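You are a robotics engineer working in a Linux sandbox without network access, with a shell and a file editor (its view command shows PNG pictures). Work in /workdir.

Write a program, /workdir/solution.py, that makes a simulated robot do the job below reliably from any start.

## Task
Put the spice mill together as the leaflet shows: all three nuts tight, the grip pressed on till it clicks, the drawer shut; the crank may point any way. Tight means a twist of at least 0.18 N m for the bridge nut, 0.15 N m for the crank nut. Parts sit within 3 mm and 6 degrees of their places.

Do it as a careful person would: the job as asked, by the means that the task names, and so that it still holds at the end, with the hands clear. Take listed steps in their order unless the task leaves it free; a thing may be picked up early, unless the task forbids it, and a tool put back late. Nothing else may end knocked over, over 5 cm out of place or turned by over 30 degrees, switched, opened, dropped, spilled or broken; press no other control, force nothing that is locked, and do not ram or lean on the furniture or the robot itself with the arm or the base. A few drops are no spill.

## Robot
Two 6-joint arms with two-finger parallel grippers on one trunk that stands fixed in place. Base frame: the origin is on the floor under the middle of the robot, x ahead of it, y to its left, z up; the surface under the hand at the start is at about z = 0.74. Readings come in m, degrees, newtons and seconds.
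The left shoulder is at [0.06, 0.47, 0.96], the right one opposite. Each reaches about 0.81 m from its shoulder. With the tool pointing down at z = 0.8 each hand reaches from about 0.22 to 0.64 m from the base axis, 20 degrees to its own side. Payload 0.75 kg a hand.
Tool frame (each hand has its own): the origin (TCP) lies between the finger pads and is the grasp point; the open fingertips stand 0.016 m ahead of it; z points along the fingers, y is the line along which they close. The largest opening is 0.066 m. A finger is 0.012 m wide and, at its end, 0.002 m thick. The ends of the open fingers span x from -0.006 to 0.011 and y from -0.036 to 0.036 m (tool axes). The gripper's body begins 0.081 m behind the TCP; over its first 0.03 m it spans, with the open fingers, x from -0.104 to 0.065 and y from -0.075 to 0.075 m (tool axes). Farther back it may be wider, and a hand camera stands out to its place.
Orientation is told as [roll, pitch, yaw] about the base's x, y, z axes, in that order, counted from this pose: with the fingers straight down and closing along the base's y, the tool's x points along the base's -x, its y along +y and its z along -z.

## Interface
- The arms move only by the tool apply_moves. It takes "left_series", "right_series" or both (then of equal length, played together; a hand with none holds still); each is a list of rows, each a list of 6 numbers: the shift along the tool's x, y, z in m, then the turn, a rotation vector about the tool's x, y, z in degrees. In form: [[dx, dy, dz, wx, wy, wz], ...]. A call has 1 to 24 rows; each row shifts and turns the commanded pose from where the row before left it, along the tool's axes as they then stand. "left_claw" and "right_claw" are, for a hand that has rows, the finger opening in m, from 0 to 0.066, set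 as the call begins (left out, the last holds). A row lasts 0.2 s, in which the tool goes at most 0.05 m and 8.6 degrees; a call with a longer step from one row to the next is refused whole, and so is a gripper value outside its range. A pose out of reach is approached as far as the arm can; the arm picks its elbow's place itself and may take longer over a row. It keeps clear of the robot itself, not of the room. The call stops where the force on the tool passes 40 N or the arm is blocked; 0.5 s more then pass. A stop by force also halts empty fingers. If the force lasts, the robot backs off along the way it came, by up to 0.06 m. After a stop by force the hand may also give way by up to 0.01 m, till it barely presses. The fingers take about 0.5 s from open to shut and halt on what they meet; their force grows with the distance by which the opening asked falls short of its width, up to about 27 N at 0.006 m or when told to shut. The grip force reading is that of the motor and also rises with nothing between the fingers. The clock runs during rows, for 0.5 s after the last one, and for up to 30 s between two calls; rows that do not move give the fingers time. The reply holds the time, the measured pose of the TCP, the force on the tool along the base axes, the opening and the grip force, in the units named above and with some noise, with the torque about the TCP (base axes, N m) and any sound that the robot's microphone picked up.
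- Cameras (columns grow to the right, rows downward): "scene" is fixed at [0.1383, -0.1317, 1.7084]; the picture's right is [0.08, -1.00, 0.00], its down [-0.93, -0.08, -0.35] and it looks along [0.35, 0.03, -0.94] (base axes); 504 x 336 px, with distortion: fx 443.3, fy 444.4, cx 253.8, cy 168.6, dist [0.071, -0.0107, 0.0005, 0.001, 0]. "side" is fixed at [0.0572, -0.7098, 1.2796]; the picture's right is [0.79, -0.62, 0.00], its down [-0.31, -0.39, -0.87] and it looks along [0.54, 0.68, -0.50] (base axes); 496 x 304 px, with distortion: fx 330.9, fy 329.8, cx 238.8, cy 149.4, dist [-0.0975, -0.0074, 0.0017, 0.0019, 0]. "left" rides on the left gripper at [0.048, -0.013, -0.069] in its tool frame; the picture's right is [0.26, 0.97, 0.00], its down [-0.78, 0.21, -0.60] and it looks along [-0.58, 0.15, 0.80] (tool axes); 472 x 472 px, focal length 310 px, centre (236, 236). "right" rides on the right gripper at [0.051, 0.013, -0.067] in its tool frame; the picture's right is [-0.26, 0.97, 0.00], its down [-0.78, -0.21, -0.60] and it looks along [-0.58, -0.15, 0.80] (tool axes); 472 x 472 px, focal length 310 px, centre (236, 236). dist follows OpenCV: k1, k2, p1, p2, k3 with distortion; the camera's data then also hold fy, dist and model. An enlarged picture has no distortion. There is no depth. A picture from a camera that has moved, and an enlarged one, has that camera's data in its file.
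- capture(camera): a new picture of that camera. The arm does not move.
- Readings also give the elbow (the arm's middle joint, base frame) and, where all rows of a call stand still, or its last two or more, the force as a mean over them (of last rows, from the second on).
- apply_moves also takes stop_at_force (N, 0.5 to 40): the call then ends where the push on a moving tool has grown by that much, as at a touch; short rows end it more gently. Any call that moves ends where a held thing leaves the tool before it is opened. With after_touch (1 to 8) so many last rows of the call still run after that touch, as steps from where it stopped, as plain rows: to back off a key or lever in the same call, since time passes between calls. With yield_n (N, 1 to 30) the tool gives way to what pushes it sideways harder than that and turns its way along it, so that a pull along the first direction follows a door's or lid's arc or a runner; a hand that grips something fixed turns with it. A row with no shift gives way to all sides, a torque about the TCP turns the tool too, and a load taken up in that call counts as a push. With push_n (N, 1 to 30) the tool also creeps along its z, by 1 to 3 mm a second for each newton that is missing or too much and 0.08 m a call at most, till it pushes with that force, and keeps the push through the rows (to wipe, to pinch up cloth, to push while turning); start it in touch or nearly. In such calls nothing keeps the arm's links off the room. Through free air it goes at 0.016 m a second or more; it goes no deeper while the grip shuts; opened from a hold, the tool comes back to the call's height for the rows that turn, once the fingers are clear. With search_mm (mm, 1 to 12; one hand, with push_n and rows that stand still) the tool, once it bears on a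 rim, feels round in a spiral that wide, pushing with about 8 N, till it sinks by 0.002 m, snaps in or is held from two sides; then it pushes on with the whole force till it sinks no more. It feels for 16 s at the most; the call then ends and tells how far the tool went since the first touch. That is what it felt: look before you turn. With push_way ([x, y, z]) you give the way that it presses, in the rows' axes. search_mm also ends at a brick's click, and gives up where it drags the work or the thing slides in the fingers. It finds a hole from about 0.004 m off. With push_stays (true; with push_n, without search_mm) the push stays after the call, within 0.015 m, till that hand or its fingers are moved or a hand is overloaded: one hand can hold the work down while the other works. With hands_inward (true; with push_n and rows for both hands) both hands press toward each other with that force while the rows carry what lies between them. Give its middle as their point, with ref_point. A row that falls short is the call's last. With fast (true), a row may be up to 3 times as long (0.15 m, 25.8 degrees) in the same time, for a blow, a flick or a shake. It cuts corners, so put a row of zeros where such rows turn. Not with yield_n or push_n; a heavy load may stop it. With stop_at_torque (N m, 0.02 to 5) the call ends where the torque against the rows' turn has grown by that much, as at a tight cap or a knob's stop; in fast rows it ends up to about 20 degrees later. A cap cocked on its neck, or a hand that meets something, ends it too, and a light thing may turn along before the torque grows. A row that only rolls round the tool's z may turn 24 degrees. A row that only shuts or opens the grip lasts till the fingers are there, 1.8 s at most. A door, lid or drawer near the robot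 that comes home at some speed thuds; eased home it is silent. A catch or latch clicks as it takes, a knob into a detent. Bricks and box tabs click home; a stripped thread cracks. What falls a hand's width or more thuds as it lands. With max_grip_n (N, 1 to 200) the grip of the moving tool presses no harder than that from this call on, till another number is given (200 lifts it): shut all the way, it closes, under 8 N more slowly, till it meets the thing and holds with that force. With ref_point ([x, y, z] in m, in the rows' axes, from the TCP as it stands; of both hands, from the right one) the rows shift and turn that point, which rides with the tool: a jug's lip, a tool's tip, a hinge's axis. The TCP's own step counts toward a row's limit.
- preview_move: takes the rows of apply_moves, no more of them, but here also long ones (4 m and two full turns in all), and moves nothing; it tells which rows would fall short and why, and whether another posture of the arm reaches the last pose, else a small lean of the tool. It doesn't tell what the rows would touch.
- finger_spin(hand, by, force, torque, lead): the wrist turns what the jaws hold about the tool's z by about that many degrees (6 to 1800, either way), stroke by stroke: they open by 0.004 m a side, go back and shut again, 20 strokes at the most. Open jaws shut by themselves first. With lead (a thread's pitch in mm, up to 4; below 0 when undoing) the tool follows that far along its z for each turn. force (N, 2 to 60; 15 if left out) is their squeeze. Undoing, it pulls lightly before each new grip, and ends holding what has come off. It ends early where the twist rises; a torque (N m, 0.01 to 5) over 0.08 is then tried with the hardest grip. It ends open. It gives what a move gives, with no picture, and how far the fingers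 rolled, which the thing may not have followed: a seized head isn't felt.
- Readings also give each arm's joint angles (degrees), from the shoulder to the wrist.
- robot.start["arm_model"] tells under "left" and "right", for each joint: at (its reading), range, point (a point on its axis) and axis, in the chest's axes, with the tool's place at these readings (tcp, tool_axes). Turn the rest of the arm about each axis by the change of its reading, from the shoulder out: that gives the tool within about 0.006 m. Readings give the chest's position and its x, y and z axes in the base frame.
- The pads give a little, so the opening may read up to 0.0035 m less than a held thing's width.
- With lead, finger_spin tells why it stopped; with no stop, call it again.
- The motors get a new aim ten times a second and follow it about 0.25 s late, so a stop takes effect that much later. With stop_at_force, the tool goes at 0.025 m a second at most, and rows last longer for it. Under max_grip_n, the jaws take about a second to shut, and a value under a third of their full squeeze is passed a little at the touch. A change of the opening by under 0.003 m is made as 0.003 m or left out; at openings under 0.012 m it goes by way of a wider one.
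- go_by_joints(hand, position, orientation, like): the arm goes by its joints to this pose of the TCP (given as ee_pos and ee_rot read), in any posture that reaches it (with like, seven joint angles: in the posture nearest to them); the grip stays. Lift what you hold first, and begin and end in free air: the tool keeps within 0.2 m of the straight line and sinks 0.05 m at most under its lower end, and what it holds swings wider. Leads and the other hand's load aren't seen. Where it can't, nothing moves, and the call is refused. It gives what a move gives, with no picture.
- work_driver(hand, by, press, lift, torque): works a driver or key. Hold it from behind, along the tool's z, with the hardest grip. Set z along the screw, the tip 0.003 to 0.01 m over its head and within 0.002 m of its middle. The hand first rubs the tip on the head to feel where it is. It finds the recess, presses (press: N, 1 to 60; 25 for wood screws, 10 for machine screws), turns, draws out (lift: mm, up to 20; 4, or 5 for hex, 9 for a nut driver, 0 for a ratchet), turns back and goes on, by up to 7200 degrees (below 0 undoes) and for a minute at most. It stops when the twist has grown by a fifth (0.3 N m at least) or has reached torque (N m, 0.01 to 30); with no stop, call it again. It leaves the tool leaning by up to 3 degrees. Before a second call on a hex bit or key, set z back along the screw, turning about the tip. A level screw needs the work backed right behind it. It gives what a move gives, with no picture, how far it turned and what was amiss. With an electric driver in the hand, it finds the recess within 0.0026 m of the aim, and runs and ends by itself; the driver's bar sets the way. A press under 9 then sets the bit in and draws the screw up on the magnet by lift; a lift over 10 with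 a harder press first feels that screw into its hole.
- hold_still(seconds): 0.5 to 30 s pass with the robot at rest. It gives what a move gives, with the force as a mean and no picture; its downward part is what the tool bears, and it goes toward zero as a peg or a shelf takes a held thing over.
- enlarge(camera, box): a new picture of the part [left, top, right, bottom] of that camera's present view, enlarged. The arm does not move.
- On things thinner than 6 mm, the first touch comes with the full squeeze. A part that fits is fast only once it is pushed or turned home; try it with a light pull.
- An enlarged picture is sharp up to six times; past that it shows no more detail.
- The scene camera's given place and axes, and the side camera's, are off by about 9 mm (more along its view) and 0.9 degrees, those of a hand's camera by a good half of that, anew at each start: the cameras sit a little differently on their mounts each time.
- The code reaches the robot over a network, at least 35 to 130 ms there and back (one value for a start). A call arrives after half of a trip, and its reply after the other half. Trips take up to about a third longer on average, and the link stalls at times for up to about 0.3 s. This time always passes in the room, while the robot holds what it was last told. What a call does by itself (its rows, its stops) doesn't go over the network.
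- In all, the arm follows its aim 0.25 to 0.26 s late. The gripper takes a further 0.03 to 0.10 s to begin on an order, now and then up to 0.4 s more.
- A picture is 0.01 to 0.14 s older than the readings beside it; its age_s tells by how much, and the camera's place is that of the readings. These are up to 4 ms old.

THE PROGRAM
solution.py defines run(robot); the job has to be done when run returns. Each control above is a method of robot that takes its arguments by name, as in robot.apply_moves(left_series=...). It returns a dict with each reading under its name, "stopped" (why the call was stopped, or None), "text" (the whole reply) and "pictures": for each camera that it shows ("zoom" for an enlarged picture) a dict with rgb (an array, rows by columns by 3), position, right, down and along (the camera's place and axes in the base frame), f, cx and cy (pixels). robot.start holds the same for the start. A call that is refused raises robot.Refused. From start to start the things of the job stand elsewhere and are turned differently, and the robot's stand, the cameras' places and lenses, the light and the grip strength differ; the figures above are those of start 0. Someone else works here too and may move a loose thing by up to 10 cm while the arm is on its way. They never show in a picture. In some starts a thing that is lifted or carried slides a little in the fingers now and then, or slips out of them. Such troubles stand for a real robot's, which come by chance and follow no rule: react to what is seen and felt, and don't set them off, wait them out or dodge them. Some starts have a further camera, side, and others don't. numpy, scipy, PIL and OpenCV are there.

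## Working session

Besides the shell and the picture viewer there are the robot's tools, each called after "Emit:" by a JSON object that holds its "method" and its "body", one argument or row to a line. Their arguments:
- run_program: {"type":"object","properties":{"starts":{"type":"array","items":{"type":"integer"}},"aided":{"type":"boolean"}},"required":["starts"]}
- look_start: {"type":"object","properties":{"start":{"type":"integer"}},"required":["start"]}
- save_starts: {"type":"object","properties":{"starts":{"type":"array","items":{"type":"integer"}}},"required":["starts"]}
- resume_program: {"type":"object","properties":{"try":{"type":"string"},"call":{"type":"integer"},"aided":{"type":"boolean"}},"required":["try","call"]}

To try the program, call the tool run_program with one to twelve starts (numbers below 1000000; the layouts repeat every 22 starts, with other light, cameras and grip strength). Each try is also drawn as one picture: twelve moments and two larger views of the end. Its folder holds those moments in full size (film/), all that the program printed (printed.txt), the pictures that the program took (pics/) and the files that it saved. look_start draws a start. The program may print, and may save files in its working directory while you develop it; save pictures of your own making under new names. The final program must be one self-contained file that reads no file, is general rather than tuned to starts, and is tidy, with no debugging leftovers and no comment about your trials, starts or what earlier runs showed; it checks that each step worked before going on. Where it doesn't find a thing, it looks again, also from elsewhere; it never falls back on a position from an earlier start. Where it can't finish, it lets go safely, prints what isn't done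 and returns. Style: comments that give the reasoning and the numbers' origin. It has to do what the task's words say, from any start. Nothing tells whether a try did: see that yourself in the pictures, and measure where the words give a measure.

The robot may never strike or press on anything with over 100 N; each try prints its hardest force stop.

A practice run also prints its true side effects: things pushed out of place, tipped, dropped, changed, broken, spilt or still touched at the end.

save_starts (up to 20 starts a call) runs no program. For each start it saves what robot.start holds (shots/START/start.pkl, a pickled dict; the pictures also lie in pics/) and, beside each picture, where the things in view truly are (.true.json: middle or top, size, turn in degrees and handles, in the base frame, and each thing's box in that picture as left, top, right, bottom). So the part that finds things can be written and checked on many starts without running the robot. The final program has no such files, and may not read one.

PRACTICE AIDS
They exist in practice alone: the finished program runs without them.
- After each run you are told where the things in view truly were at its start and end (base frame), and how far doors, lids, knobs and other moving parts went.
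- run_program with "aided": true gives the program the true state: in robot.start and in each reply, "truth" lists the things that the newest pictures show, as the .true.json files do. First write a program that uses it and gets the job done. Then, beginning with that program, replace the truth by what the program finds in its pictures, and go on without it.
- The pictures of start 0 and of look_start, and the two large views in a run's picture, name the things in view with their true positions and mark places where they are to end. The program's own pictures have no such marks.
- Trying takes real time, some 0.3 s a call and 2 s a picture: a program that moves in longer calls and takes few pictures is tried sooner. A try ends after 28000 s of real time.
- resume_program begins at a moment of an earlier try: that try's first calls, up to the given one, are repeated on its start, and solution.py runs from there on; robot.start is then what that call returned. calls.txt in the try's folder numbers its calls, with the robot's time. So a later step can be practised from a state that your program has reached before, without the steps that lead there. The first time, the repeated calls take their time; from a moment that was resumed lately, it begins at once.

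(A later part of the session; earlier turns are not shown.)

```bash
cd /workdir; cat src/90_job.py; cat dev/xf.py dev/xa.py dev/hooks.py
```

```text
# ---------------------------------------------------------------------------------------------------------------
# The leaflet's steps.  Each can be begun again after a mishap.
# ---------------------------------------------------------------------------------------------------------------

DRAWER_SEAT, BRIDGE_SEAT = shift(-6, 0, PORCH), shift(z=108) @ turn(2, 90)
NUT_SEATS = shift(0, STUD_Y, 122), shift(0, -STUD_Y, 122)
CRANK_SEAT, CAP_SEAT = shift(z=144), shift(z=156)
SAGGING = shift(z=0.4) @ turn(1, 5.5)       # the crank, till the cap clamps it
# The twists to stop at, well over the task's 0.18 and 0.15 N m; the fingers slip at about 0.35.
NUT_TWIST, CAP_TWIST = 0.26, 0.22


class Job(Fitter):
    def fitted(self, kind, seat=None):
        """The part of a kind that is on the mill, or on the thread over a seat; None if there is none."""
        for thing in self.things:
            if thing.kind == kind and not thing.loose and (seat is None or norm((thing.pose - seat)[:2, 3]) < 5):
                return thing

    def find_bearings(self):
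        for arm in self.arms:
            arm.swing(PARKED[arm.side], OPEN)
        self.find_mill()
        self.survey(by_hand=False)
        for arm in self.arms:
            self.calibrate(arm)
            self.park(arm)
        if self.missing():
            self.survey()

    def start_drawer(self):
        """Slides the drawer a third of the way in, as far as the fingers on its sides allow."""
        # Its back dips a little, so that it feels the porch and stays well under the lintel.
        begun = shift(-52, 0, PORCH + 1.5) @ turn(1, 3)
        leave, lane = partial(hold_on_mill, [begun], (-42, 0, 0)), Room(self.lane())
        apart = {t: lane.distance(apply(t.pose, t.shape.points), 99) for t in self.movable() if t.kind != 'drawer'}
        for thing in sorted(apart, key=apart.get):
            room = Room([t for t in self.things if t.kind != 'drawer'])
            cramped = all(effort(leave(arm, grasp, room)) > 3 for arm in self.arms for grasp in grasps_for('drawer'))
            if apart[thing] < (40 if cramped else 0) and not self.put_aside(thing):
                self.free(thing)
        hold = self.fetch('drawer', leave)
        arm, self.seen = hold.arm, np.eye(4)

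        def tool(x, z=0):
            return self.seen @ shift(x, 0, z) @ begun @ inv(arm.held[1])

        self.travel(arm, tool(-52, 40))
        self.lower(arm, tool(-48, 12), step=10)
        # The opening is 2 mm wider than the drawer and 10 mm higher.  Later attempts aim a little beside.
        for aside, height in ((0, 1), (0, 0), (1, 1), (-1, 0), (2, 0), (-2, 1)):
            self.align(arm, self.mill)
            self.see_held(arm)
            self.seen = shift(y=aside) @ self.seen
            arm.settle(tool(-46, 7), 1, 3, 3)
            self.lower(arm, tool(-44, height), step=3, feel=0)
            if self.push(arm, tool(0, height + 0.5), 3.5) < 8:
                self.lower(arm, tool(0, -2), step=2, feel=0)
                drawer, left = arm.held[0], (tool(0) - arm.pose)[0, 3]
                self.let_go(arm, OPEN)
                drawer.pose, drawer.loose = shift(-52 - left, 0, PORCH), False
                return
            arm.line(tool(-48, 3), 5)
            self.lift(arm, 9)
        raise Trouble('the drawer did not go into its opening')

    def shut_drawer(self):
        """Pushes on its front with the fingers astride the knob."""
        drawer = self.fitted('drawer')
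        room = self.room(drawer)
        grasps = [Grasp(lean((-36, 0, 14), azimuth, tilt) @ shift(z=-16), 18, 26, abs(tilt - 52) / 30 + abs(azimuth) / 30)
                  for tilt in (38, 45, 52, 60) for azimuth in (0, -15, 15)]
        hold = min((hold_on_mill([shift(-8) @ DRAWER_SEAT], (-52, 0, 0), arm, grasp, room)
                    for arm in self.arms for grasp in grasps),
                   key=lambda h: h.cost + h.grasp.cost)
        if hold.cost == np.inf:
            raise Trouble('no hand can push the drawer')
        arm = hold.arm
        self.park(self.other(arm))
        self.travel(arm, shift(-14, 0, 35) @ drawer.pose @ hold.grasp.pose, hold.grasp.opening)
        self.align(arm, self.mill)
        self.lower(arm, self.seen @ shift(-12) @ drawer.pose @ hold.grasp.pose, step=8)
        # The fingertips wedge a little on the knob, so the hand stops some 3 mm short of where the drawer's front is.
        left = self.push(arm, self.seen @ shift(8) @ DRAWER_SEAT @ hold.grasp.pose, 6) - 11
        arm.line(shift(-40, 0, 30) @ arm.pose, 8)
        drawer.pose = shift(-max(left, 0)) @ DRAWER_SEAT
        found = self.see_fitted(arm, drawer, (3, 1, 0.5, 0.5, 0.5, 1))
        print('  SHUT', left, round(found.score, 2), gap(DRAWER_SEAT, found.pose))
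        if found.score > 0.45:
            left = (DRAWER_SEAT - found.pose)[0, 3]
        drawer.pose = shift(-max(left, 0)) @ DRAWER_SEAT
        if left > 2.5:
            raise Trouble(f'the drawer stands {left:.0f} mm open')

    def fetch_for(self, kind, seat, liking=lambda grasp: 0):
        """Fetches a part that goes straight down onto its seat."""
        way = WAYS[kind]

        def leave(arm, grasp, room):
            hold = hold_on_mill([shift(z=way.depth) @ seat @ turn(2, a) for a in spins(kind)],
                                (0, 0, way.rise - way.depth), arm, grasp, room)
            hold.cost -= liking(grasp)
            return hold

        hold = self.fetch(kind, leave)
        hold.pose = shift(z=-way.depth) @ hold.pose
        return hold

    def place(self, kind, seat):
        if not self.fitted(kind):
            hold = self.fetch_for(kind, seat)
            self.insert(hold, self.mill)
            self.release(hold, hold.pose)

    def fit_spindle(self):
        """Before it goes in, the spindle also serves to draw out what no hand can get at."""
        if self.fitted('spindle'):
            return
        if self.missing():
            self.survey()
        if not any(arm.held for arm in self.arms):
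            self.bring_near(self.arms)
        # Held high up, it keeps the hand above the mill's studs.
        rake = bool(self.stranded())
        hold = self.fetch_for('spindle', shift(z=RECESS), 
                              lambda g: rake * ((g.pose[2, 3] - 88) / 6 - abs(147 - slant(g.pose)) / 10))
        self.bring_near([hold.arm])
        self.insert(hold, self.mill)
        self.release(hold, hold.pose)

    def fit_nut(self, seat, torque):
        nut = self.fitted('nut', seat)
        if nut:
            hold = self.reach_nut(nut, seat, self.arms)
        else:
            hold = self.fetch('nut', partial(hold_for_turning, seat))
            nut = self.start_nut(hold, self.mill)
        self.screw(hold, nut, torque)

    def fit_crank(self):
        """The crank is laid so that it points where a hand can steady it."""
        if self.fitted('crank'):
            return
        teams = [self.teamwork(CRANK_SEAT @ turn(2, a)) for a in range(105, 256, 15)]
        print('  TEAMS', [(round(heading(t.pose[:2, 0])), round(t.cost, 1)) for t in teams])
        least = min(team.cost for team in teams)

        def leave(arm, grasp, room):
            holds = [hold_on_mill([team.pose], (0, 0, WAYS['crank'].rise), arm, grasp, room) for team in teams]
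            for hold, team in zip(holds, teams):
                hold.cost, hold.team = hold.cost + team.cost - least, team
            return min(holds, key=lambda h: h.cost)

        if least == np.inf:
            raise Trouble('no hand can steady the crank')
        hold = self.fetch('crank', leave)
        crank, self.team = hold.arm.held[0], hold.team
        self.insert(hold, self.fitted('spindle'))
        self.release(hold, hold.pose @ SAGGING)
        crank.pose = hold.pose

    def fit_cap(self):
        """The spindle would turn along with the cap, so the other hand steadies the crank meanwhile."""
        crank, cap, holder = self.fitted('crank'), self.fitted('cap'), self.team.arm
        turner = self.other(holder)

        def leave(arm, grasp, room):
            if arm is holder:
                return Hold(np.inf, arm, grasp, None)
            return hold_for_turning(CAP_SEAT, arm, grasp, room + Room([Thing('hand', self.team.pose @ self.team.grasp.pose)]))

        hold = None if cap else self.fetch('cap', leave)
        try:
            self.steady(crank, self.team)
            if cap:
                hold = self.reach_nut(cap, CAP_SEAT, [turner])
            else:
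                cap = self.start_nut(hold, self.fitted('spindle'))
            # Till the crank is clamped, only the spindle's friction holds it; a push of 8 mm, some 6 N, is enough.
            self.screw(hold, cap, CAP_TWIST, press=8)
        finally:
            self.clear(turner)
            self.things = [t for t in self.things if t.kind != 'hand']
            holder.jaws(40)
            self.lift(holder, 32)
        self.see_crank(holder, crank)

    def fit_grip(self):
        crank = self.fitted('crank')
        seat = crank.pose @ shift(PIN, 0, 9.7)
        if self.fitted('grip'):         # it fell onto the pin, so it hasn't clicked
            self.fitted('grip').loose = True
        hold = self.fetch_for('grip', seat)
        arm = hold.arm
        self.insert(hold, crank)
        # It clicks at about 16 N; the arm gives some 2 mm for each newton.
        arm.heard = ''
        for _ in range(14):
            way = gap(arm.pose, self.seen @ hold.pose @ inv(arm.held[1])) / 2
            way[2] = -6
            arm.line(moved(arm.pose, way), 2)
            print('    press', way, arm.force, arm.heard)
            clicked = 'snap' in arm.heard or 'click' in arm.heard
            if clicked or arm.force[2] > 32:
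                break
        arm.ease()
        if not clicked and not self.caught(arm):
            self.lift(arm, 25)
            raise Trouble('the grip did not click')
        grip = arm.held[0]
        self.let_go(arm, hold.grasp.opening)
        self.see_seated(arm, grip, seat)
        grip.loose = False

    def steps(self):
        return [
            ('find the mill and its parts', self.find_bearings),
            ('put the drawer in', self.start_drawer),
            ('shut the drawer', self.shut_drawer),
            ('stand the spindle in the body', self.fit_spindle),
            ('put the ring burr on', partial(self.place, 'ring', shift(z=RECESS))),
            ('put the hopper on', partial(self.place, 'hopper', shift(z=TOP))),
            ('put the bridge on', partial(self.place, 'bridge', BRIDGE_SEAT)),
            # One nut tightened alone would tip the bridge over the hopper's rim.
            ('run the first bridge nut down', partial(self.fit_nut, NUT_SEATS[0], None)),
            ('tighten the second bridge nut', partial(self.fit_nut, NUT_SEATS[1], NUT_TWIST)),
            ('tighten the first bridge nut', partial(self.fit_nut, NUT_SEATS[0], NUT_TWIST)),
            ('put the crank on', self.fit_crank),
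            ('tighten the crank nut', self.fit_cap),
            ('press the grip on', self.fit_grip),
        ]

    def clear(self, arm):
        """Takes a hand away from wherever it is, with what it holds, and parks it."""
        if abs(arm.joints - PARKED[arm.side]).max() > 6:
            if arm.held:
                self.lift(arm, 30)
            elif self.room().clearance(arm.pose, arm.width) < 15:
                self.withdraw(arm)
            self.park(arm)

    def attempt(self, name, action):
        """Tells whether an action worked."""
        try:
            action()
            return True
        except (Trouble, self.robot.Refused, ArithmeticError, LookupError, ValueError) as trouble:
            print(f'Trying to {name}: {trouble}.')
            if not isinstance(trouble, Trouble): __import__('traceback').print_exc(file=__import__('sys').stdout)
            if getattr(trouble, 'lost', None):
                self.forget(trouble.lost)
            return False

    def recover(self):
        """Parks the hands that hold nothing."""
        for arm in self.arms:
            if arm.held is None:
                if arm.width < 55:
                    arm.jaws(arm.width + 10)
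                self.attempt('take a hand away', partial(self.clear, arm))

    def work(self, steps):
        """Does the steps in order, each with up to eight attempts.  Gives those that are left."""
        for i, (name, step) in enumerate(steps):
            for _ in range(8):
                if self.attempt(name, step):
                    break
                self.recover()
            else:
                return steps[i:]
        return []

    def finish(self):
        """Leaves both hands empty and clear of the work."""
        for arm in self.arms:
            if arm.held:
                self.attempt('put a part down', partial(self.put_down, arm))
        self.recover()


def run(robot):
    job = Job(robot)
    left = job.work(job.steps())
    job.finish()
    print('Not done: ' + '; '.join(name for name, _ in left) + '.' if left else 'The mill is put together.')
def drive(job,first=0,last=99):
    steps=job.steps()
    for i,st in enumerate(steps):
        if i<first or i>last: continue
        print(f'==== STEP {i} {st[0]} call {job.robot.n} t {job.robot.t}')
        left=job.work([st])
        if i==0 and not left:
            LAY=pickle.load(open('/workdir/dev/layouts.pkl','rb'))
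            m=min((l['mill'] for l in LAY.values()),key=lambda m:norm(np.array(m[:2])+job.base[:2,3])); job.truebase=shift(-m[0],-m[1],-740)
        if left: print('GAVE UP',st[0]); break
        save(job,str(i))
    job.finish()
    print('END t',job.robot.t,'calls',job.robot.n,'wall',round(time.time()-T0))
def run(robot):
    robot=ROBOT[0]=Rec(robot); drive(Job(robot),0,12)
# ======== dev hooks ========
import pickle, os, sys, json, time
np.set_printoptions(precision=2,suppress=True,linewidth=200)
NAMES={'spice drawer':'drawer','burr spindle':'spindle','ring burr':'ring','copper hopper':'hopper','mill bridge':'bridge','mill crank':'crank','bridge nut':'nut','crank nut':'cap','crank grip':'grip','spindle block':'block'}
class Rec:
    """counts calls, keeps a log of the moves"""
    def __init__(s,robot,n=0): s.r=robot; s.start=robot.start; s.Refused=robot.Refused; s.n=n; s.t=0; s.log=open('moves.txt','w')
    def __getattr__(s,name):
        f=getattr(s.r,name)
        def g(**k):
            r=f(**k); s.n+=1; s.t=r.get('t',s.t); s.text=r.get('text','')
            if name not in('capture','enlarge'):
                for side in ('left','right'):
                    if side+'_series' in k or k.get('hand')==side or name=='hold_still':
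                        rows=np.array(k.get(side+'_series',[[0]*6])); 
                        print(s.n,r['t'],name[:5],side[0],len(rows),(rows.sum(0)*[1e3,1e3,1e3,1,1,1]).round(1),{a:b for a,b in k.items() if 'series' not in a},'->',r[side+'_ee_pos'],r[side+'_ee_rot'],'F',r[side+'_ft_force'],'T',r[side+'_wrist_torque'],'w',r[side+'_gripper_width'],r[side+'_grasp_force'],extra(r),file=s.log,flush=True)
                if extra(r): print('   !',s.n,str(extra(r))[:150])
            return r
        return g
def extra(r): return {k:v for k,v in r.items() if not k.startswith(('left_','right_','chest')) and k not in('t','text','pictures','truth') and v and 'allow' not in k and 'so far' not in k} or ''
ROBOT=[None]; NPIC=[0]
def dbg(view,items,tag):
    sc=2 if view.size.max()<600 else 1
    im=cv2.resize(view.rgb[:,:,::-1],None,fx=sc,fy=sc,interpolation=cv2.INTER_CUBIC)
    for shape,M,oth in items:
        P,n=view.outline(shape,M,oth,4)
        if len(P)==0: continue
        u=view.pixels(P); off,w=view.nearest_edges(u,n,2)
        for p,o,k in zip(u,off,w): cv2.circle(im,tuple(np.int32(((p+0.5)*sc-0.5)*8)),7,(0,255,0) if abs(o)<1 and k>0.3 else (255,0,255),-1,cv2.LINE_AA,3)
    cv2.imwrite(f'd{ROBOT[0].n:04d}_{tag}.jpg',im)
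KIND={id(s):k for k,s in SHAPES.items()}
_locate=locate
def locate(view,shape,expected,sigma,frame=None,others=(),*a,**k):
    f=_locate(view,shape,expected,sigma,frame,others,*a,**k); tag=KIND.get(id(shape),'x')
    dbg(view,[(shape,f.pose,others)],tag)
    c=shift(*shape.middle) if tag=='mill' else np.eye(4)
    print(f'   see {ROBOT[0].n} {tag} {f.score:.2f} n{f.count} d',gap(expected@c,f.pose@c))
    pickle.dump(dict(rgb=view.rgb,f=view.f,centre=view.centre,camera=view.camera,blockers=[(KIND.get(id(s),'finger%d'%(s is FINGER_MASKS[1])),M) for s,M in view.blockers],expected=expected,found=f.pose,sigma=sigma,frame=frame,others=[(KIND.get(id(s)),M) for s,M in others]),open(f'v{ROBOT[0].n:04d}_{tag}.pkl','wb'))
    return f
def snap(arm,tag,at=None,size=None):
    v=arm.look(at,size); cv2.imwrite(f's{ROBOT[0].n:04d}_{tag}.jpg',v.rgb[:,:,::-1]); return v
def scene_snap(cell,tag,at=(0,0,100),half=130,cam='scene'):
    lens=cell.robot.start['pictures'][cam] if cam in cell.robot.start['pictures'] else cell.lenses[cam]
    v=View(lens,cell.arms[0].base@camera_pose(lens)); u=v.pixels(np.array(at,float)); h=half*v.f/norm(v.camera[:3,3]-at)
    r=cell.robot.enlarge(camera=cam,box=[int(x) for x in (u[0]-h*1.3,u[1]-h,u[0]+h*1.3,u[1]+h)])
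    cv2.imwrite(f's{ROBOT[0].n:04d}_{tag}.jpg',r['pictures']['zoom']['rgb'][:,:,::-1]); return r
def truth(cell,*kinds,near=1e9):
    r=cell.robot.capture(camera='scene'); t=r.get('truth') or []; t=t['things'] if isinstance(t,dict) else t
    for x in t:
        p=apply(cell.truebase,np.array(x['centre'])*1e3)
        if NAMES.get(x['name']) in kinds and norm(p[:2])<near: print('   TRUTH',x['name'],p,'yaw',x['yaw'],{k:v for k,v in x.items() if k not in('name','centre','size','yaw','box','foot_top_z') and v})
class Pk(pickle.Pickler):
    def persistent_id(s,o):
        if isinstance(o,Rec): return 'robot'
        if isinstance(o,Shape): return KIND.get(id(o))
    def reducer_override(s,o):
        if isinstance(o,type) and globals().get(o.__name__) is o: return (str,('CLS:'+o.__name__,))
        return NotImplemented
def state(o,memo):
    if isinstance(o,Rec): return ('@robot',)
    if isinstance(o,Shape): return ('@shape',KIND.get(id(o)))
    if type(o).__name__ in globals() and hasattr(o,'__dict__'):
        if id(o) not in memo: memo[id(o)]=d={'@cls':type(o).__name__}; d.update({k:state(v,memo) for k,v in o.__dict__.items()})
        return memo[id(o)]
    if type(o) in(list,tuple): return type(o)(state(v,memo) for v in o)
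    if type(o) is dict: return {k:state(v,memo) for k,v in o.items()}
    return o
def unstate(o,robot,memo):
    if type(o) is tuple and o and isinstance(o[0],str) and o[0]=='@robot': return robot
    if type(o) is tuple and o and isinstance(o[0],str) and o[0]=='@shape': return SHAPES.get(o[1])
    if type(o) is dict and '@cls' in o:
        if id(o) not in memo:
            c=globals()['Job' if o['@cls']=='Cell' and 'Job' in globals() else o['@cls']]; memo[id(o)]=x=c.__new__(c); x.__dict__.update({k:unstate(v,robot,memo) for k,v in o.items() if k!='@cls'})
        return memo[id(o)]
    if type(o) in(list,tuple): return type(o)(unstate(v,robot,memo) for v in o)
    if type(o) is dict: return {k:unstate(v,robot,memo) for k,v in o.items()}
    return o
def save(cell,tag):
    cell.arms[0].take(cell.robot.hold_still(seconds=0.5))
    pickle.dump((cell.robot.n,state(cell,{}),cell.robot.start),open(f'ck_{tag}.pkl','wb')); print(f'CHECKPOINT {tag} call {cell.robot.n} t {cell.robot.t} wall {time.time()-T0:.0f}')
def restore(robot,path):
    n,st,start=pickle.load(open(path,'rb')); r=Rec(robot,n); ROBOT[0]=r; cell=unstate(st,r,{})
    for a in cell.arms: a.take(robot.start)
    r.start=start
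    if not hasattr(cell,'stand'): cell.stand=Thing('stand',cell.arms[0].base); cell.things.append(cell.stand)
    return cell
T0=time.time()
def again(f,*a):
    try: return f(*a)
    except Trouble as e: print('TROUBLE',e); return f(*a)
```

```bash
cd /workdir; cat src/60_job.py
```

```text
# ---------------------------------------------------------------------------------------------------------------
# Knowing where things are, and getting about among them
# ---------------------------------------------------------------------------------------------------------------

PARKED = {'left': np.array([20, -20, 97, 0, 100, 0.0]), 'right': np.array([-20, -20, 97, 0, 100, 0.0])}
MIDDLE = np.array([0, 0, TOP])          # of the mill


class Cell:
    """The two arms and the things on the table."""

    def __init__(self, robot):
        self.robot = robot
        self.arms = [Arm(robot, side) for side in SHOULDERS]
        self.mill, self.stand = Thing('mill', np.eye(4)), Thing('stand', np.eye(4))
        self.things = [self.mill, self.stand]
        self.sightings = []
        self.blanks = []        # places where a part seemed to be, but a close look found none
        self.begun = False      # once the hands are at work, a part may have fallen over

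    def other(self, arm):
        return self.arms[arm is self.arms[0]]

    def room(self, *without):
        return Room([t for t in self.things if t not in without])

    def scenery(self, *without):
        return [(t.shape, t.pose) for t in self.things if t.shape and t not in without]

    # ----- calibration -----

    def find_mill(self):
        """Finds the mill in the overview, and so where the robot and the scene camera stand in its frame."""
        x0, x1, y0, y1 = area = (300, 720, -300, 300)       # where both arms can work on it
        picture = mosaic(self.robot, level(oblong(x0 - 100, x1 + 100, y0 - 100, y1 + 100), TABLE_Z))
        view = View(picture, shift(z=-TABLE_Z) @ camera_pose(picture))
        belief, mill = Tints(view, area).search('mill', [], (8, 8, 8, 0.5, 0.5, 6))
        if belief < 0.45:
            raise Trouble('the mill was not found')
        self.things, self.sightings = [self.mill, self.stand], []
        found = locate(view, mill.shape, mill.pose, (8, 8, 8, 0.5, 0.5, 6), reach=8)
        self.scene = inv(found.pose) @ view.camera
        self.base = shift(z=-TABLE_Z) @ turn(2, -heading(found.pose[:2, 0])) @ shift(*-found.pose[:2, 3])
        # The mat around the mill, as far as a hand could get at a part on it: x0, x1, y0, y1.
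        self.area = (TABLE_EDGE - 10 - found.pose[0, 3], 260, -470, 470)
        self.unknowns = np.zeros(28)
        self.solve()

    def solve(self):
        """Fits the robot's place, and each arm's joint offsets and tool offset, to all sightings of the mill."""
        def adopt(x):
            self.stand.pose = shift(*x[:3]) @ turn(2, x[3]) @ self.base
            for i, arm in enumerate(self.arms):
                arm.base = self.stand.pose
                arm.offsets, arm.tool = x[4 + 12 * i:10 + 12 * i], from_vector(x[10 + 12 * i:16 + 12 * i])

        def errors(x):
            adopt(x)
            frame = shift(*MIDDLE)
            rest = [root @ to_vector(inv(frame) @ arm.pose_at(q) @ mill @ frame) for arm, q, mill, root in self.sightings]
            spread = np.r_[25, 25, 3, 1, np.tile([1, 1.5, 2, 3, 3, 3, 2, 2, 2, 0.5, 0.5, 0.5], 2)]
            return np.concatenate([*rest, x / spread])

        self.unknowns = least_squares(errors, self.unknowns, loss='soft_l1', f_scale=2, xtol=1e-4).x
        adopt(self.unknowns)

    def see_mill(self, arm, sigma=(3, 3, 3, 0.7, 0.7, 0.7), view=None):
        """Where the mill is by this arm's reckoning, here and now; None if it is not made out."""
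        view = view or arm.look()
        frame = shift(*MIDDLE)
        found = locate(view, self.mill.shape, np.eye(4), sigma, frame, self.scenery(self.mill))
        if found.score < 0.5 or found.count < 60:
            return None
        # What the arm's model leaves unexplained, 0.5 mm and 0.15 degrees, bounds the worth of a sighting.
        spread = np.linalg.inv(found.weight + 1e-6 * np.eye(6)) + np.diag(np.repeat([0.5, 0.15], 3) ** 2)
        root = np.linalg.cholesky(np.linalg.inv(spread)).T
        self.sightings.append((arm, view.joints, inv(arm.pose_at(view.joints)) @ found.pose, root))
        return found.pose

    def calibrate(self, arm):
        """Looks at the mill in postures that differ in every joint."""
        outward = heading(-arm.shoulder)
        # The fingers stand out best against the plain mat.
        for x, y in ((-150, 100), (-120, 220), (-60, 300), (-180, 20)):
            self.travel(arm, lean((x, y * np.sign(arm.shoulder[1]), 300), outward, 0))
            if arm.find_eye() > 0.6:
                break
        else:
            raise Trouble(f'the {arm.side} camera did not make out its fingers')
        seen = 0
        for tilt, aside, twist, distance in ((25, 0, 0, 190), (40, 30, 0, 170), (10, 35, 25, 170), (5, 0, -30, 150),
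                                             (20, -35, -20, 170), (40, -30, 15, 160), (45, 0, 0, 150), (25, 0, 0, 130)):
            # The camera sees best what lies a little above the fingers' line.
            poses = [lean(MIDDLE, outward + aside * k, tilt + more) @ turn(2, twist * k) @ shift(30, 0, -distance - back)
                     for more, back, k in ((0, 0, 1), (8, 20, 1), (15, 40, 0.8), (20, 80, 0.6), (25, 120, 0.5))]
            poses = [P for P in poses if arm.margin(P) > 0 and self.room().clearance(P, OPEN) > 25]
            if poses:
                self.travel(arm, shift(z=15) @ poses[0])
                arm.line(poses[0])
                if self.see_mill(arm, (20, 20, 15, 3, 3, 3) if seen < 3 else (6, 6, 6, 1.5, 1.5, 1.5)) is not None:
                    seen += 1
                    self.solve()
        if seen < 4:
            raise Trouble(f'the {arm.side} camera did not make out the mill')

    # ----- finding the parts -----

    def outlook(self, arm, point, *without):
        """A pose from which the hand's camera sees a point on the table and what lies around it, or None."""
        room, scenery = self.room(), self.scenery(*without)
        for distance, tilt in ((240, 10), (240, 25), (240, 40), (300, 25), (300, 40)):
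            for aside in (0, -25, 25, -50, 50):
                P = lean(point, heading(point - arm.shoulder) + aside, tilt) @ shift(20, 0, -distance)
                if (arm.margin(P) > 0 and room.clearance(P, OPEN) > 25
                        and not View(arm.lens, P @ arm.eye).hidden(point[None], scenery).any()):
                    return P

    def overview(self, corners):
        """The scene camera's view of a part of the mat."""
        for arm in self.arms:
            self.park(arm)
        return View(mosaic(self.robot, apply(inv(self.base), level(corners, 0))), self.scene)

    def views(self, by_hand):
        """Views of the mat: the scene camera's first, then the hands' of what that one sees worst."""
        yield self.overview(oblong(*self.area))
        for arm in (arm for arm in self.arms if by_hand and not arm.held):
            side = np.sign(arm.shoulder[1])
            for x, y in ((85, 20), (-130, 40), (20, 130), (-190, 280), (90, 300)):
                P = self.outlook(arm, np.array([x, side * y, 15]))
                if P is not None:
                    self.travel(arm, P, OPEN)
                    yield arm.look()
            self.park(arm)

    def missing(self):
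        kinds = list(LOOSE)
        for thing in self.things:
            if thing.kind in kinds:
                kinds.remove(thing.kind)
        return kinds

    def survey(self, by_hand=True):
        """Looks for all things whose place isn't known."""
        for view in self.views(by_hand):
            tints = Tints(view, self.area)
            if not any(t.kind == 'leaflet' for t in self.things):
                found = tints.leaflet()
                if found.score > 0.7 and found.count > 80:
                    self.things.append(Thing('leaflet', found.pose))
            for kind in self.missing():
                thing = self.find(tints, kind)
                if thing:
                    self.things.append(thing)
            if not self.missing():
                break

    def find(self, tints, kind):
        """A thing of a kind in a view, or None.  The spindle stands in its block till it is taken."""
        for block in (t for t in self.things if (t.kind, kind) == ('block', 'spindle')):
            thing = Thing(kind, block.pose @ shift(z=18))
            if not self.begun or locate(tints.view, thing.shape, thing.pose, (1.5, 1.5, 1, 0.5, 0.5, 0.1)).score > 0.4:
                return thing
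        if self.begun or kind != 'spindle':
            belief, thing = tints.search(kind, self.scenery(), (4, 4, 2, 0.5, 0.5, 8), None if self.begun else 1,
                                         [point for k, point in self.blanks if k == kind])
            print('survey', kind, round(belief, 2), thing and to_vector(thing.pose))
            if belief > 0.3:
                thing.sure = kind == 'block' or not self.begun
                return thing

    def inspect(self, thing):
        """Finds where a part has got to and on which side it lies: from close by, or else with the scene camera."""
        arms = sorted((arm for arm in self.arms if not arm.held), key=lambda arm: norm(arm.shoulder - thing.middle))
        for arm in arms:
            P = self.outlook(arm, thing.middle, thing)
            if P is not None:
                self.park(self.other(arm))
                self.travel(arm, P, OPEN)
                view = arm.look(thing.middle, 2 * thing.shape.radius + 90)
                break
        else:
            view = self.overview(oblong(-60, 60, -60, 60) + thing.middle[:2])
        belief, seen = Tints(view, self.area).search(thing.kind, self.scenery(thing), (4, 4, 1.5, 0.5, 0.5, 8), None)
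        print('inspect', thing.kind, round(belief, 2), seen and to_vector(seen.pose))
        if belief < 0.3:
            self.blanks.append((thing.kind, thing.middle))
            raise Trouble(f'the {thing.kind} is not where it seemed to be', thing)
        thing.pose, thing.sure = seen.pose, True

    def forget(self, thing):
        """A part is not where it was thought to be; the spindle may have been moved with its block."""
        self.things = [t for t in self.things if t is not thing and (thing.kind, t.kind) != ('spindle', 'block')]

    def loose(self, kind):
        """The loose things of a kind."""
        if kind in self.missing():
            self.survey()
        things = [t for t in self.things if t.kind == kind and t.loose]
        if not things:
            self.blanks = []
            raise Trouble(f'the {kind} was not found')
        for thing in things:
            if not thing.sure:
                self.inspect(thing)
        return things

    # ----- getting about -----

    def raised(self, arm, P, height):
        """A pose higher up, drawn in toward the shoulder as far as the reach asks."""
        inward = (arm.shoulder - P[:3, 3]) * (1, 1, 0)
        for share in np.arange(0, 0.3, 0.02):
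            higher = shift(*inward * share + (0, 0, height)) @ P
            if arm.margin(higher) > -3:
                break
        return higher

    def travel(self, arm, P, claw=None):
        """Takes the hand, and what it holds, to a pose over all that is in the way."""
        if arm.overstretched:
            arm.line(shift(z=max(300 - arm.pose[2, 3], 0)) @ arm.pose)
            arm.jump(PARKED[arm.side])
        room, start = self.room(*[arm.held[0]] if arm.held else []), arm.pose
        claw = None if arm.held else claw
        opening = max(arm.width, claw or 0)

        def clearance(M):
            if arm.held is None:
                return room.clearance(M, opening)
            load = apply(M @ arm.held[1], arm.held[0].shape.points)
            return min(room.clearance(M, opening), room.distance(load), load[:, 2].min())

        def shortfall(route):
            stops, worst = [arm.joints, *route], 0
            for a, b in zip(stops, stops[1:]):
                for t in np.linspace(0, 1, int(abs(b - a).max() / 2) + 2)[1:]:
                    M = arm.pose_at(a + (b - a) * t)
                    # The arm strays the more, the farther it is from either end.
                    wanted = min(25, *(c + 0.2 * norm(M[:3, 3] - end[:3, 3]) for c, end in ends))
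                    worst = max(worst, wanted - clearance(M))
            return worst

        ends, best = [(clearance(M), M) for M in (start, P)], None
        for height in (0, 60, 110, 160, 210, 260, 310):
            route = [arm.joints_for(self.raised(arm, M, height - M[2, 3])) for M in (start, P) if height > M[2, 3] + 15]
            route.append(arm.joints_for(P))
            short = shortfall(route)
            if best is None or short < best[0]:
                best = short, route
            if short < 2:
                break
        for q in best[1]:
            if not arm.swing(q, claw):
                raise Trouble(f'the {arm.side} arm was stopped on its way: {arm.reply["stopped"]}')

    def park(self, arm):
        if abs(arm.joints - PARKED[arm.side]).max() > 6:
            self.travel(arm, arm.pose_at(PARKED[arm.side]))
```

```bash
cd /workdir; cat src/70_handle.py
```

```text
# ---------------------------------------------------------------------------------------------------------------
# Choosing grasps, picking a part up and setting it down
# ---------------------------------------------------------------------------------------------------------------

APPROACH = 55       # the hand comes in along its fingers from this far, where its camera sees all of a part


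class Hold:
    """An arm and a grasp that can take or leave a part at a pose, and how awkward that is."""

    def __init__(self, cost, arm, grasp, M, stroke=0):
        self.cost, self.arm, self.grasp, self.pose, self.stroke = cost, arm, grasp, M, stroke
        self.failures = 0


def effort(*holds):
    """How awkward some holds with one grasp are together."""
    return holds[0].grasp.cost + sum(hold.cost for hold in holds)


def feasible(holds):
    return sorted((hold for hold in holds if hold.cost < np.inf), key=effort)


def spins(kind):
    """The turns about a part's own axis that leave it as it is."""
    return range(0, 360, {'drawer': 360, 'crank': 360, 'bridge': 180, 'cap': 60}.get(kind, 10))


def easiest(arm, grasp, room, opening, options):
    """The least awkward of some options (the part's pose, the tool's path), by joint margins and clearance."""
    rated = []
    for M, path in options:
        q = arm.joints_for(path[0])
        if (q > LOWEST).all() and (q < HIGHEST).all():
            margin = min(arm.margin(P) for P in path)
            if margin > -2:
                slope = abs(path[0][2, 1])
                cost = max(0, 1 - margin / 12, arm.strain(path[0])) + (abs(q[3]) + abs(q[5])) / 300 + 2 * slope
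                rated.append((cost, M, path))
    best = Hold(np.inf, arm, grasp, None)
    for cost, M, path in sorted(rated, key=lambda r: r[0]):
        crowding = 0
        for P in path:
            if cost + crowding < best.cost:
                clear = room.clearance(P, opening)
                crowding = max(crowding, 2 * max(0, 1 - clear / 12) ** 2 if clear > 2.5 else np.inf)
        if cost + crowding < best.cost:
            best = Hold(cost + crowding, arm, grasp, M)
    return best


def hold_on_table(arm, grasp, kind, M, room, roll=0.3):
    """The jaws close about level: roll is the sine of their greatest slope."""
    options = []
    for spin in spins(kind):
        P = M @ turn(2, spin) @ grasp.pose
        if abs(P[2, 1]) < roll and P[2, 2] < -0.3:
            path = [P, P @ shift(z=-18), P @ shift(z=-APPROACH), shift(z=25) @ P @ shift(z=-30)]
            options.append((M @ turn(2, spin), path))
    return easiest(arm, grasp, room, grasp.opening, options)


def off_the_table(kind, grasp):
    """Whether a grasp keeps the hand off the table, with the part in its first rest."""
    poses = [resting(kind, *RESTS[kind][0]) @ turn(2, spin) @ grasp.pose for spin in spins(kind)]
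    return any(abs(P[2, 1]) < 0.3 and Room([]).clearance(P, grasp.opening) > 2.5 for P in poses)


def hold_on_mill(goals, way_out, arm, grasp, room):
    """The part comes to one of its goals against way_out, a shift; the hand leaves along its fingers."""
    options = [(goal, [goal @ grasp.pose, goal @ grasp.pose @ shift(z=-25),
                       *(shift(*np.multiply(way_out, k)) @ goal @ grasp.pose for k in (0.25, 0.5, 1))]) for goal in goals]
    return easiest(arm, grasp, room, min(grasp.width + 8, OPEN), options)


# A nut on its thread is held this much nearer the fingertips than it is carried, which keeps them 6 mm off its seat.
SHALLOW = shift(z=-4.5)


def hold_for_turning(seat, arm, grasp, room):
    """The longest stroke about a nut's axis, up to 144 degrees; the pose is the nut's where the stroke begins."""
    def free(angle):
        path = [seat @ turn(2, angle) @ shift(z=height) @ grasp.pose @ SHALLOW for height in (0, 10, 22)]
        return all(arm.margin(P) > 0 for P in path) and all(room.clearance(P, grasp.opening) > 3.5 for P in path)

    angles = heading(seat[:3, 3] - arm.shoulder) + np.arange(-120, 121, 6)
    angles = np.array([a for a in angles if free(a)])
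    run = max(np.split(angles, np.flatnonzero(np.diff(angles) > 7) + 1), key=len)
    stroke = min(6 * (len(run) - 1), 144)
    if stroke < 36:
        return Hold(np.inf, arm, grasp, None)
    begin, end = (seat @ turn(2, run.mean() + k * stroke / 2) for k in (1, -1))
    return Hold(200 / stroke - 1 + max(arm.strain(M @ grasp.pose) for M in (begin, end)), arm, grasp, begin, stroke)


class Handler(Cell):
    def takes(self, kind, M, room, grasps):
        return (hold_on_table(arm, grasp, kind, M, room) for grasp in grasps for arm in self.arms)

    def plan(self, thing, leave):
        """The legs (a hold to take, a hold to leave) that bring a part to the mill: one, or two by way of the table.

        leave(arm, grasp, room) gives the hold at the mill.  The legs come with their cost.
        """
        room, kind = self.room(thing), thing.kind
        takes = list(self.takes(kind, thing.pose, room, grasps_for(kind)))
        leaves = [leave(take.arm, take.grasp, room) for take in takes]
        direct = min(zip(takes, leaves), key=lambda leg: effort(*leg))
        best, takes, leaves = [direct], feasible(takes)[:4], feasible(leaves)
        if not leaves:
            raise Trouble(f'no hand can bring the {kind} to its place')
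        leaves = [hold for hold in leaves if off_the_table(kind, hold.grasp)][:5]
        # A second leg takes a minute and is one more chance to slip, so it has to be clearly easier.
        limit = effort(*direct) - (9 if kind == 'spindle' else 2)
        takes = takes or feasible(self.takes(kind, thing.pose, room, rough_grasps(kind)))[:6]
        if takes and leaves and limit > effort(takes[0]) + effort(leaves[0]):
            for M in self.free_places(thing, RESTS[kind][0], takes[0].arm, leaves[0].arm):
                first = min(((h, hold_on_table(h.arm, h.grasp, kind, M, room)) for h in takes),
                            key=lambda leg: effort(*leg))
                if effort(*first) + effort(leaves[0]) < limit:
                    second = min(((hold_on_table(h.arm, h.grasp, kind, M, room), h) for h in leaves),
                                 key=lambda leg: effort(*leg))
                    if effort(*first) + effort(*second) < limit:
                        best, limit = [first, second], effort(*first) + effort(*second) - 0.3
        return sum(effort(*leg) + 2 for leg in best), best

    def lane(self):
        """What the drawer and the hand that brings it pass through."""
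        return [Thing('lane', np.eye(4))] if any(t.kind == 'drawer' and t.loose for t in self.things) else []

    def free_places(self, thing, tilts, *arms, spots=8):
        """Poses of a tilted part on free patches of the mat; first those that are roomy and that the arms reach well."""
        room, rest = self.room(thing, self.stand), resting(thing.kind, *tilts)
        room += Room(self.lane() if thing.kind != 'drawer' else [])
        rated = []
        for p in (np.array([x, y, 5.0]) for x in range(-290, 60, 25) for y in range(-325, 326, 25)):
            spare = room.distance(p[None], 99) - min(thing.shape.radius, 45)
            ahead = apply(inv(self.stand.pose), p)[0] - TABLE_EDGE - thing.shape.radius
            if spare > 12 and ahead > 45:
                reach = max(abs(norm((p - arm.shoulder)[:2]) - 450) for arm in arms)
                rated.append((reach + 3 * max(45 - spare, 0) + max(110 - ahead, 0), *p[:2]))
        poses = [shift(x, y) @ turn(2, a) @ rest for _, x, y in sorted(rated)[:spots]
                 for a in range(0, period(thing.kind, rest), 20)]
        return [M for M in poses if room.distance(apply(M, thing.shape.points)) > 12]

    def see_lying(self, arm, thing, spread):
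        """Looks at a part on the table.  Gives its pose by this arm's reckoning, here and now."""
        view = arm.look(thing.middle, 2.2 * thing.shape.radius + 4 * spread)
        sigma = (spread, spread, 1.5, 0.5, 0.5, spread if period(thing.kind, thing.pose) > 1 else 0.1)
        found = locate(view, thing.shape, thing.pose, sigma, others=self.scenery(thing))
        if found.count < 20:        # out of this camera's sight
            return thing.pose
        if found.score < 0.33:
            raise Trouble(f'the {thing.kind} is not where it was', thing)
        thing.slide_to(found.pose)
        return found.pose

    def see_held(self, arm):
        """Measures how the part sits in the fingers."""
        thing, held = arm.held
        view = arm.look(apply(arm.pose @ held, thing.shape.middle), 2.3 * thing.shape.radius)
        pads, others = arm.pose @ shift(z=PAD), self.scenery(thing)
        # Between the pads it can slide, and turn about the line along which they close, far more than otherwise.
        found = locate(view, thing.shape, arm.pose @ held, (2, 0.7, 2, 2, 5, 2), pads, others)
        if found.score < 0.45:
            guesses = [pads @ turn(1, a) @ inv(pads) @ arm.pose @ held for a in range(-36, 37, 6)]
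            wider = locate(view, thing.shape, arm.pose @ held, (5, 1, 5, 2, 25, 2), pads, others, guesses, keep=3)
            found = wider if wider.score > found.score + 0.08 else found
        if found.score > 0.25:
            arm.held = thing, inv(arm.pose) @ found.pose

    def pick(self, thing, hold):
        arm, grasp = hold.arm, hold.grasp
        self.park(self.other(arm))
        thing.pose = hold.pose
        self.travel(arm, shift(z=12) @ thing.pose @ grasp.pose @ shift(z=-APPROACH), OPEN)
        arm.line(thing.pose @ grasp.pose @ shift(z=-APPROACH))
        arm.line(self.see_lying(arm, thing, 6) @ grasp.pose @ shift(z=-28), 8)
        M = self.see_lying(arm, thing, 1.5)
        P = M @ grasp.pose
        arm.settle(P @ shift(z=-22), 1.2, 3, 5)
        arm.line(P @ shift(z=-9), 3, grasp.opening)
        arm.settle(P, 0.8, 1, 2)
        print('before', gap(P, arm.pose))
        if norm(gap(P, arm.pose)[:3]) > 5:
            raise Trouble(f'the hand did not get to the {thing.kind}', thing)
        arm.jaws(0, max_grip_n=200)
        print('width', arm.width, gap(P, arm.pose))
        if not max(grasp.width - 4.5, 0.5 * grasp.width) < arm.width < grasp.width + 3:
            raise Trouble(f'the fingers missed the {thing.kind}', thing)
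        arm.held, arm.hold, self.begun = (thing, inv(arm.pose) @ M), hold, True
        if Room([self.stand]).distance(apply(shift(z=35) @ M, thing.shape.points)) < 10:
            arm.line(arm.pose @ shift(z=-45), 5)        # out from under the stand's plate
        self.lift(arm, 30)
        self.see_held(arm)

    def lift(self, arm, height):
        """Goes straight up.  The shoulder's friction first swallows some 15 mm, so it goes in stages and steers."""
        start = arm.pose
        for _ in range(int(height / 10) + 4):
            left = height - (arm.pose - start)[2, 3]
            if left < 4:
                break
            arm.line(shift(z=height - left + 14) @ start, 4)

    def lower(self, arm, P, free=0.0, step=4.0, feel=4.0, axis=None):
        """Lowers the hand to a pose, or till it bears on something.  Gives the height left.

        It steers down to the height free above the pose.  Where a rim holds it up, it feels round in
        spirals up to feel wide, also turning a little about an upright axis.
        """
        lag, width = 0.0, 2.5
        while True:
            start = arm.pose
            way = gap(start, P)
            left, stuck = -way[2], arm.bearing or lag > 30
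            if left < 1.2 or (stuck and (left < 3 or width > feel)):
                return left
            if stuck:
                a = np.arange(1, 25) * np.pi / 4
                r = width * np.minimum(a / 12, np.minimum(1, (a[-1] - a) / 2))
                about = start if axis is None else axis
                about, twist = shift(*about[:3, 3]), r * np.sin(a / 3) * (0 if axis is None else 0.5)
                arm.follow([shift(x + way[0], y + way[1]) @ about @ turn(2, t) @ inv(about) @ start
                            for x, y, t in zip(r * np.cos(a), r * np.sin(a), twist)])
                sunk = (start - arm.pose)[2, 3]
                lag, width = lag - sunk, 2.5 if sunk > 3 else width + 1.5
                print('    wiggle', gap(P, arm.pose), round(lag, 1), arm.force)
                continue
            # Steering a part that is caught would only wind the arm up.
            way *= 1 if left > free and lag < 5 else 0
            way[2] = -min(step if lag < 5 else 3, left + 0.5)
            arm.line(moved(start, way), step / 2.5)
            lag = max(lag - way[2] - (start - arm.pose)[2, 3], 0)
            print('    sink', gap(P, arm.pose), round(lag, 1), arm.force)

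    def let_go(self, arm, opening):
        thing, held = arm.held
        arm.ease()
        thing.pose, arm.held = arm.pose @ held, None
        arm.jaws(opening)
        self.withdraw(arm)

    def withdraw(self, arm):
        arm.line(shift(z=12) @ arm.pose @ shift(z=-45), 6)

    def set_down(self, hold):
        """Leaves the held part on the table.  One that can't be left in its first rest falls into some rest."""
        arm = hold.arm
        thing = arm.held[0]
        self.travel(arm, shift(z=40) @ hold.pose @ inv(arm.held[1]))
        arm.line(shift(z=18) @ hold.pose @ inv(arm.held[1]), 6)
        self.see_held(arm)
        self.lower(arm, hold.pose @ inv(arm.held[1]), feel=0)
        self.let_go(arm, hold.grasp.opening)
        thing.pose = shift(*(thing.pose - hold.pose)[:2, 3]) @ hold.pose
        thing.sure = abs(slant(hold.pose) - RESTS[thing.kind][0][0]) < 1
```

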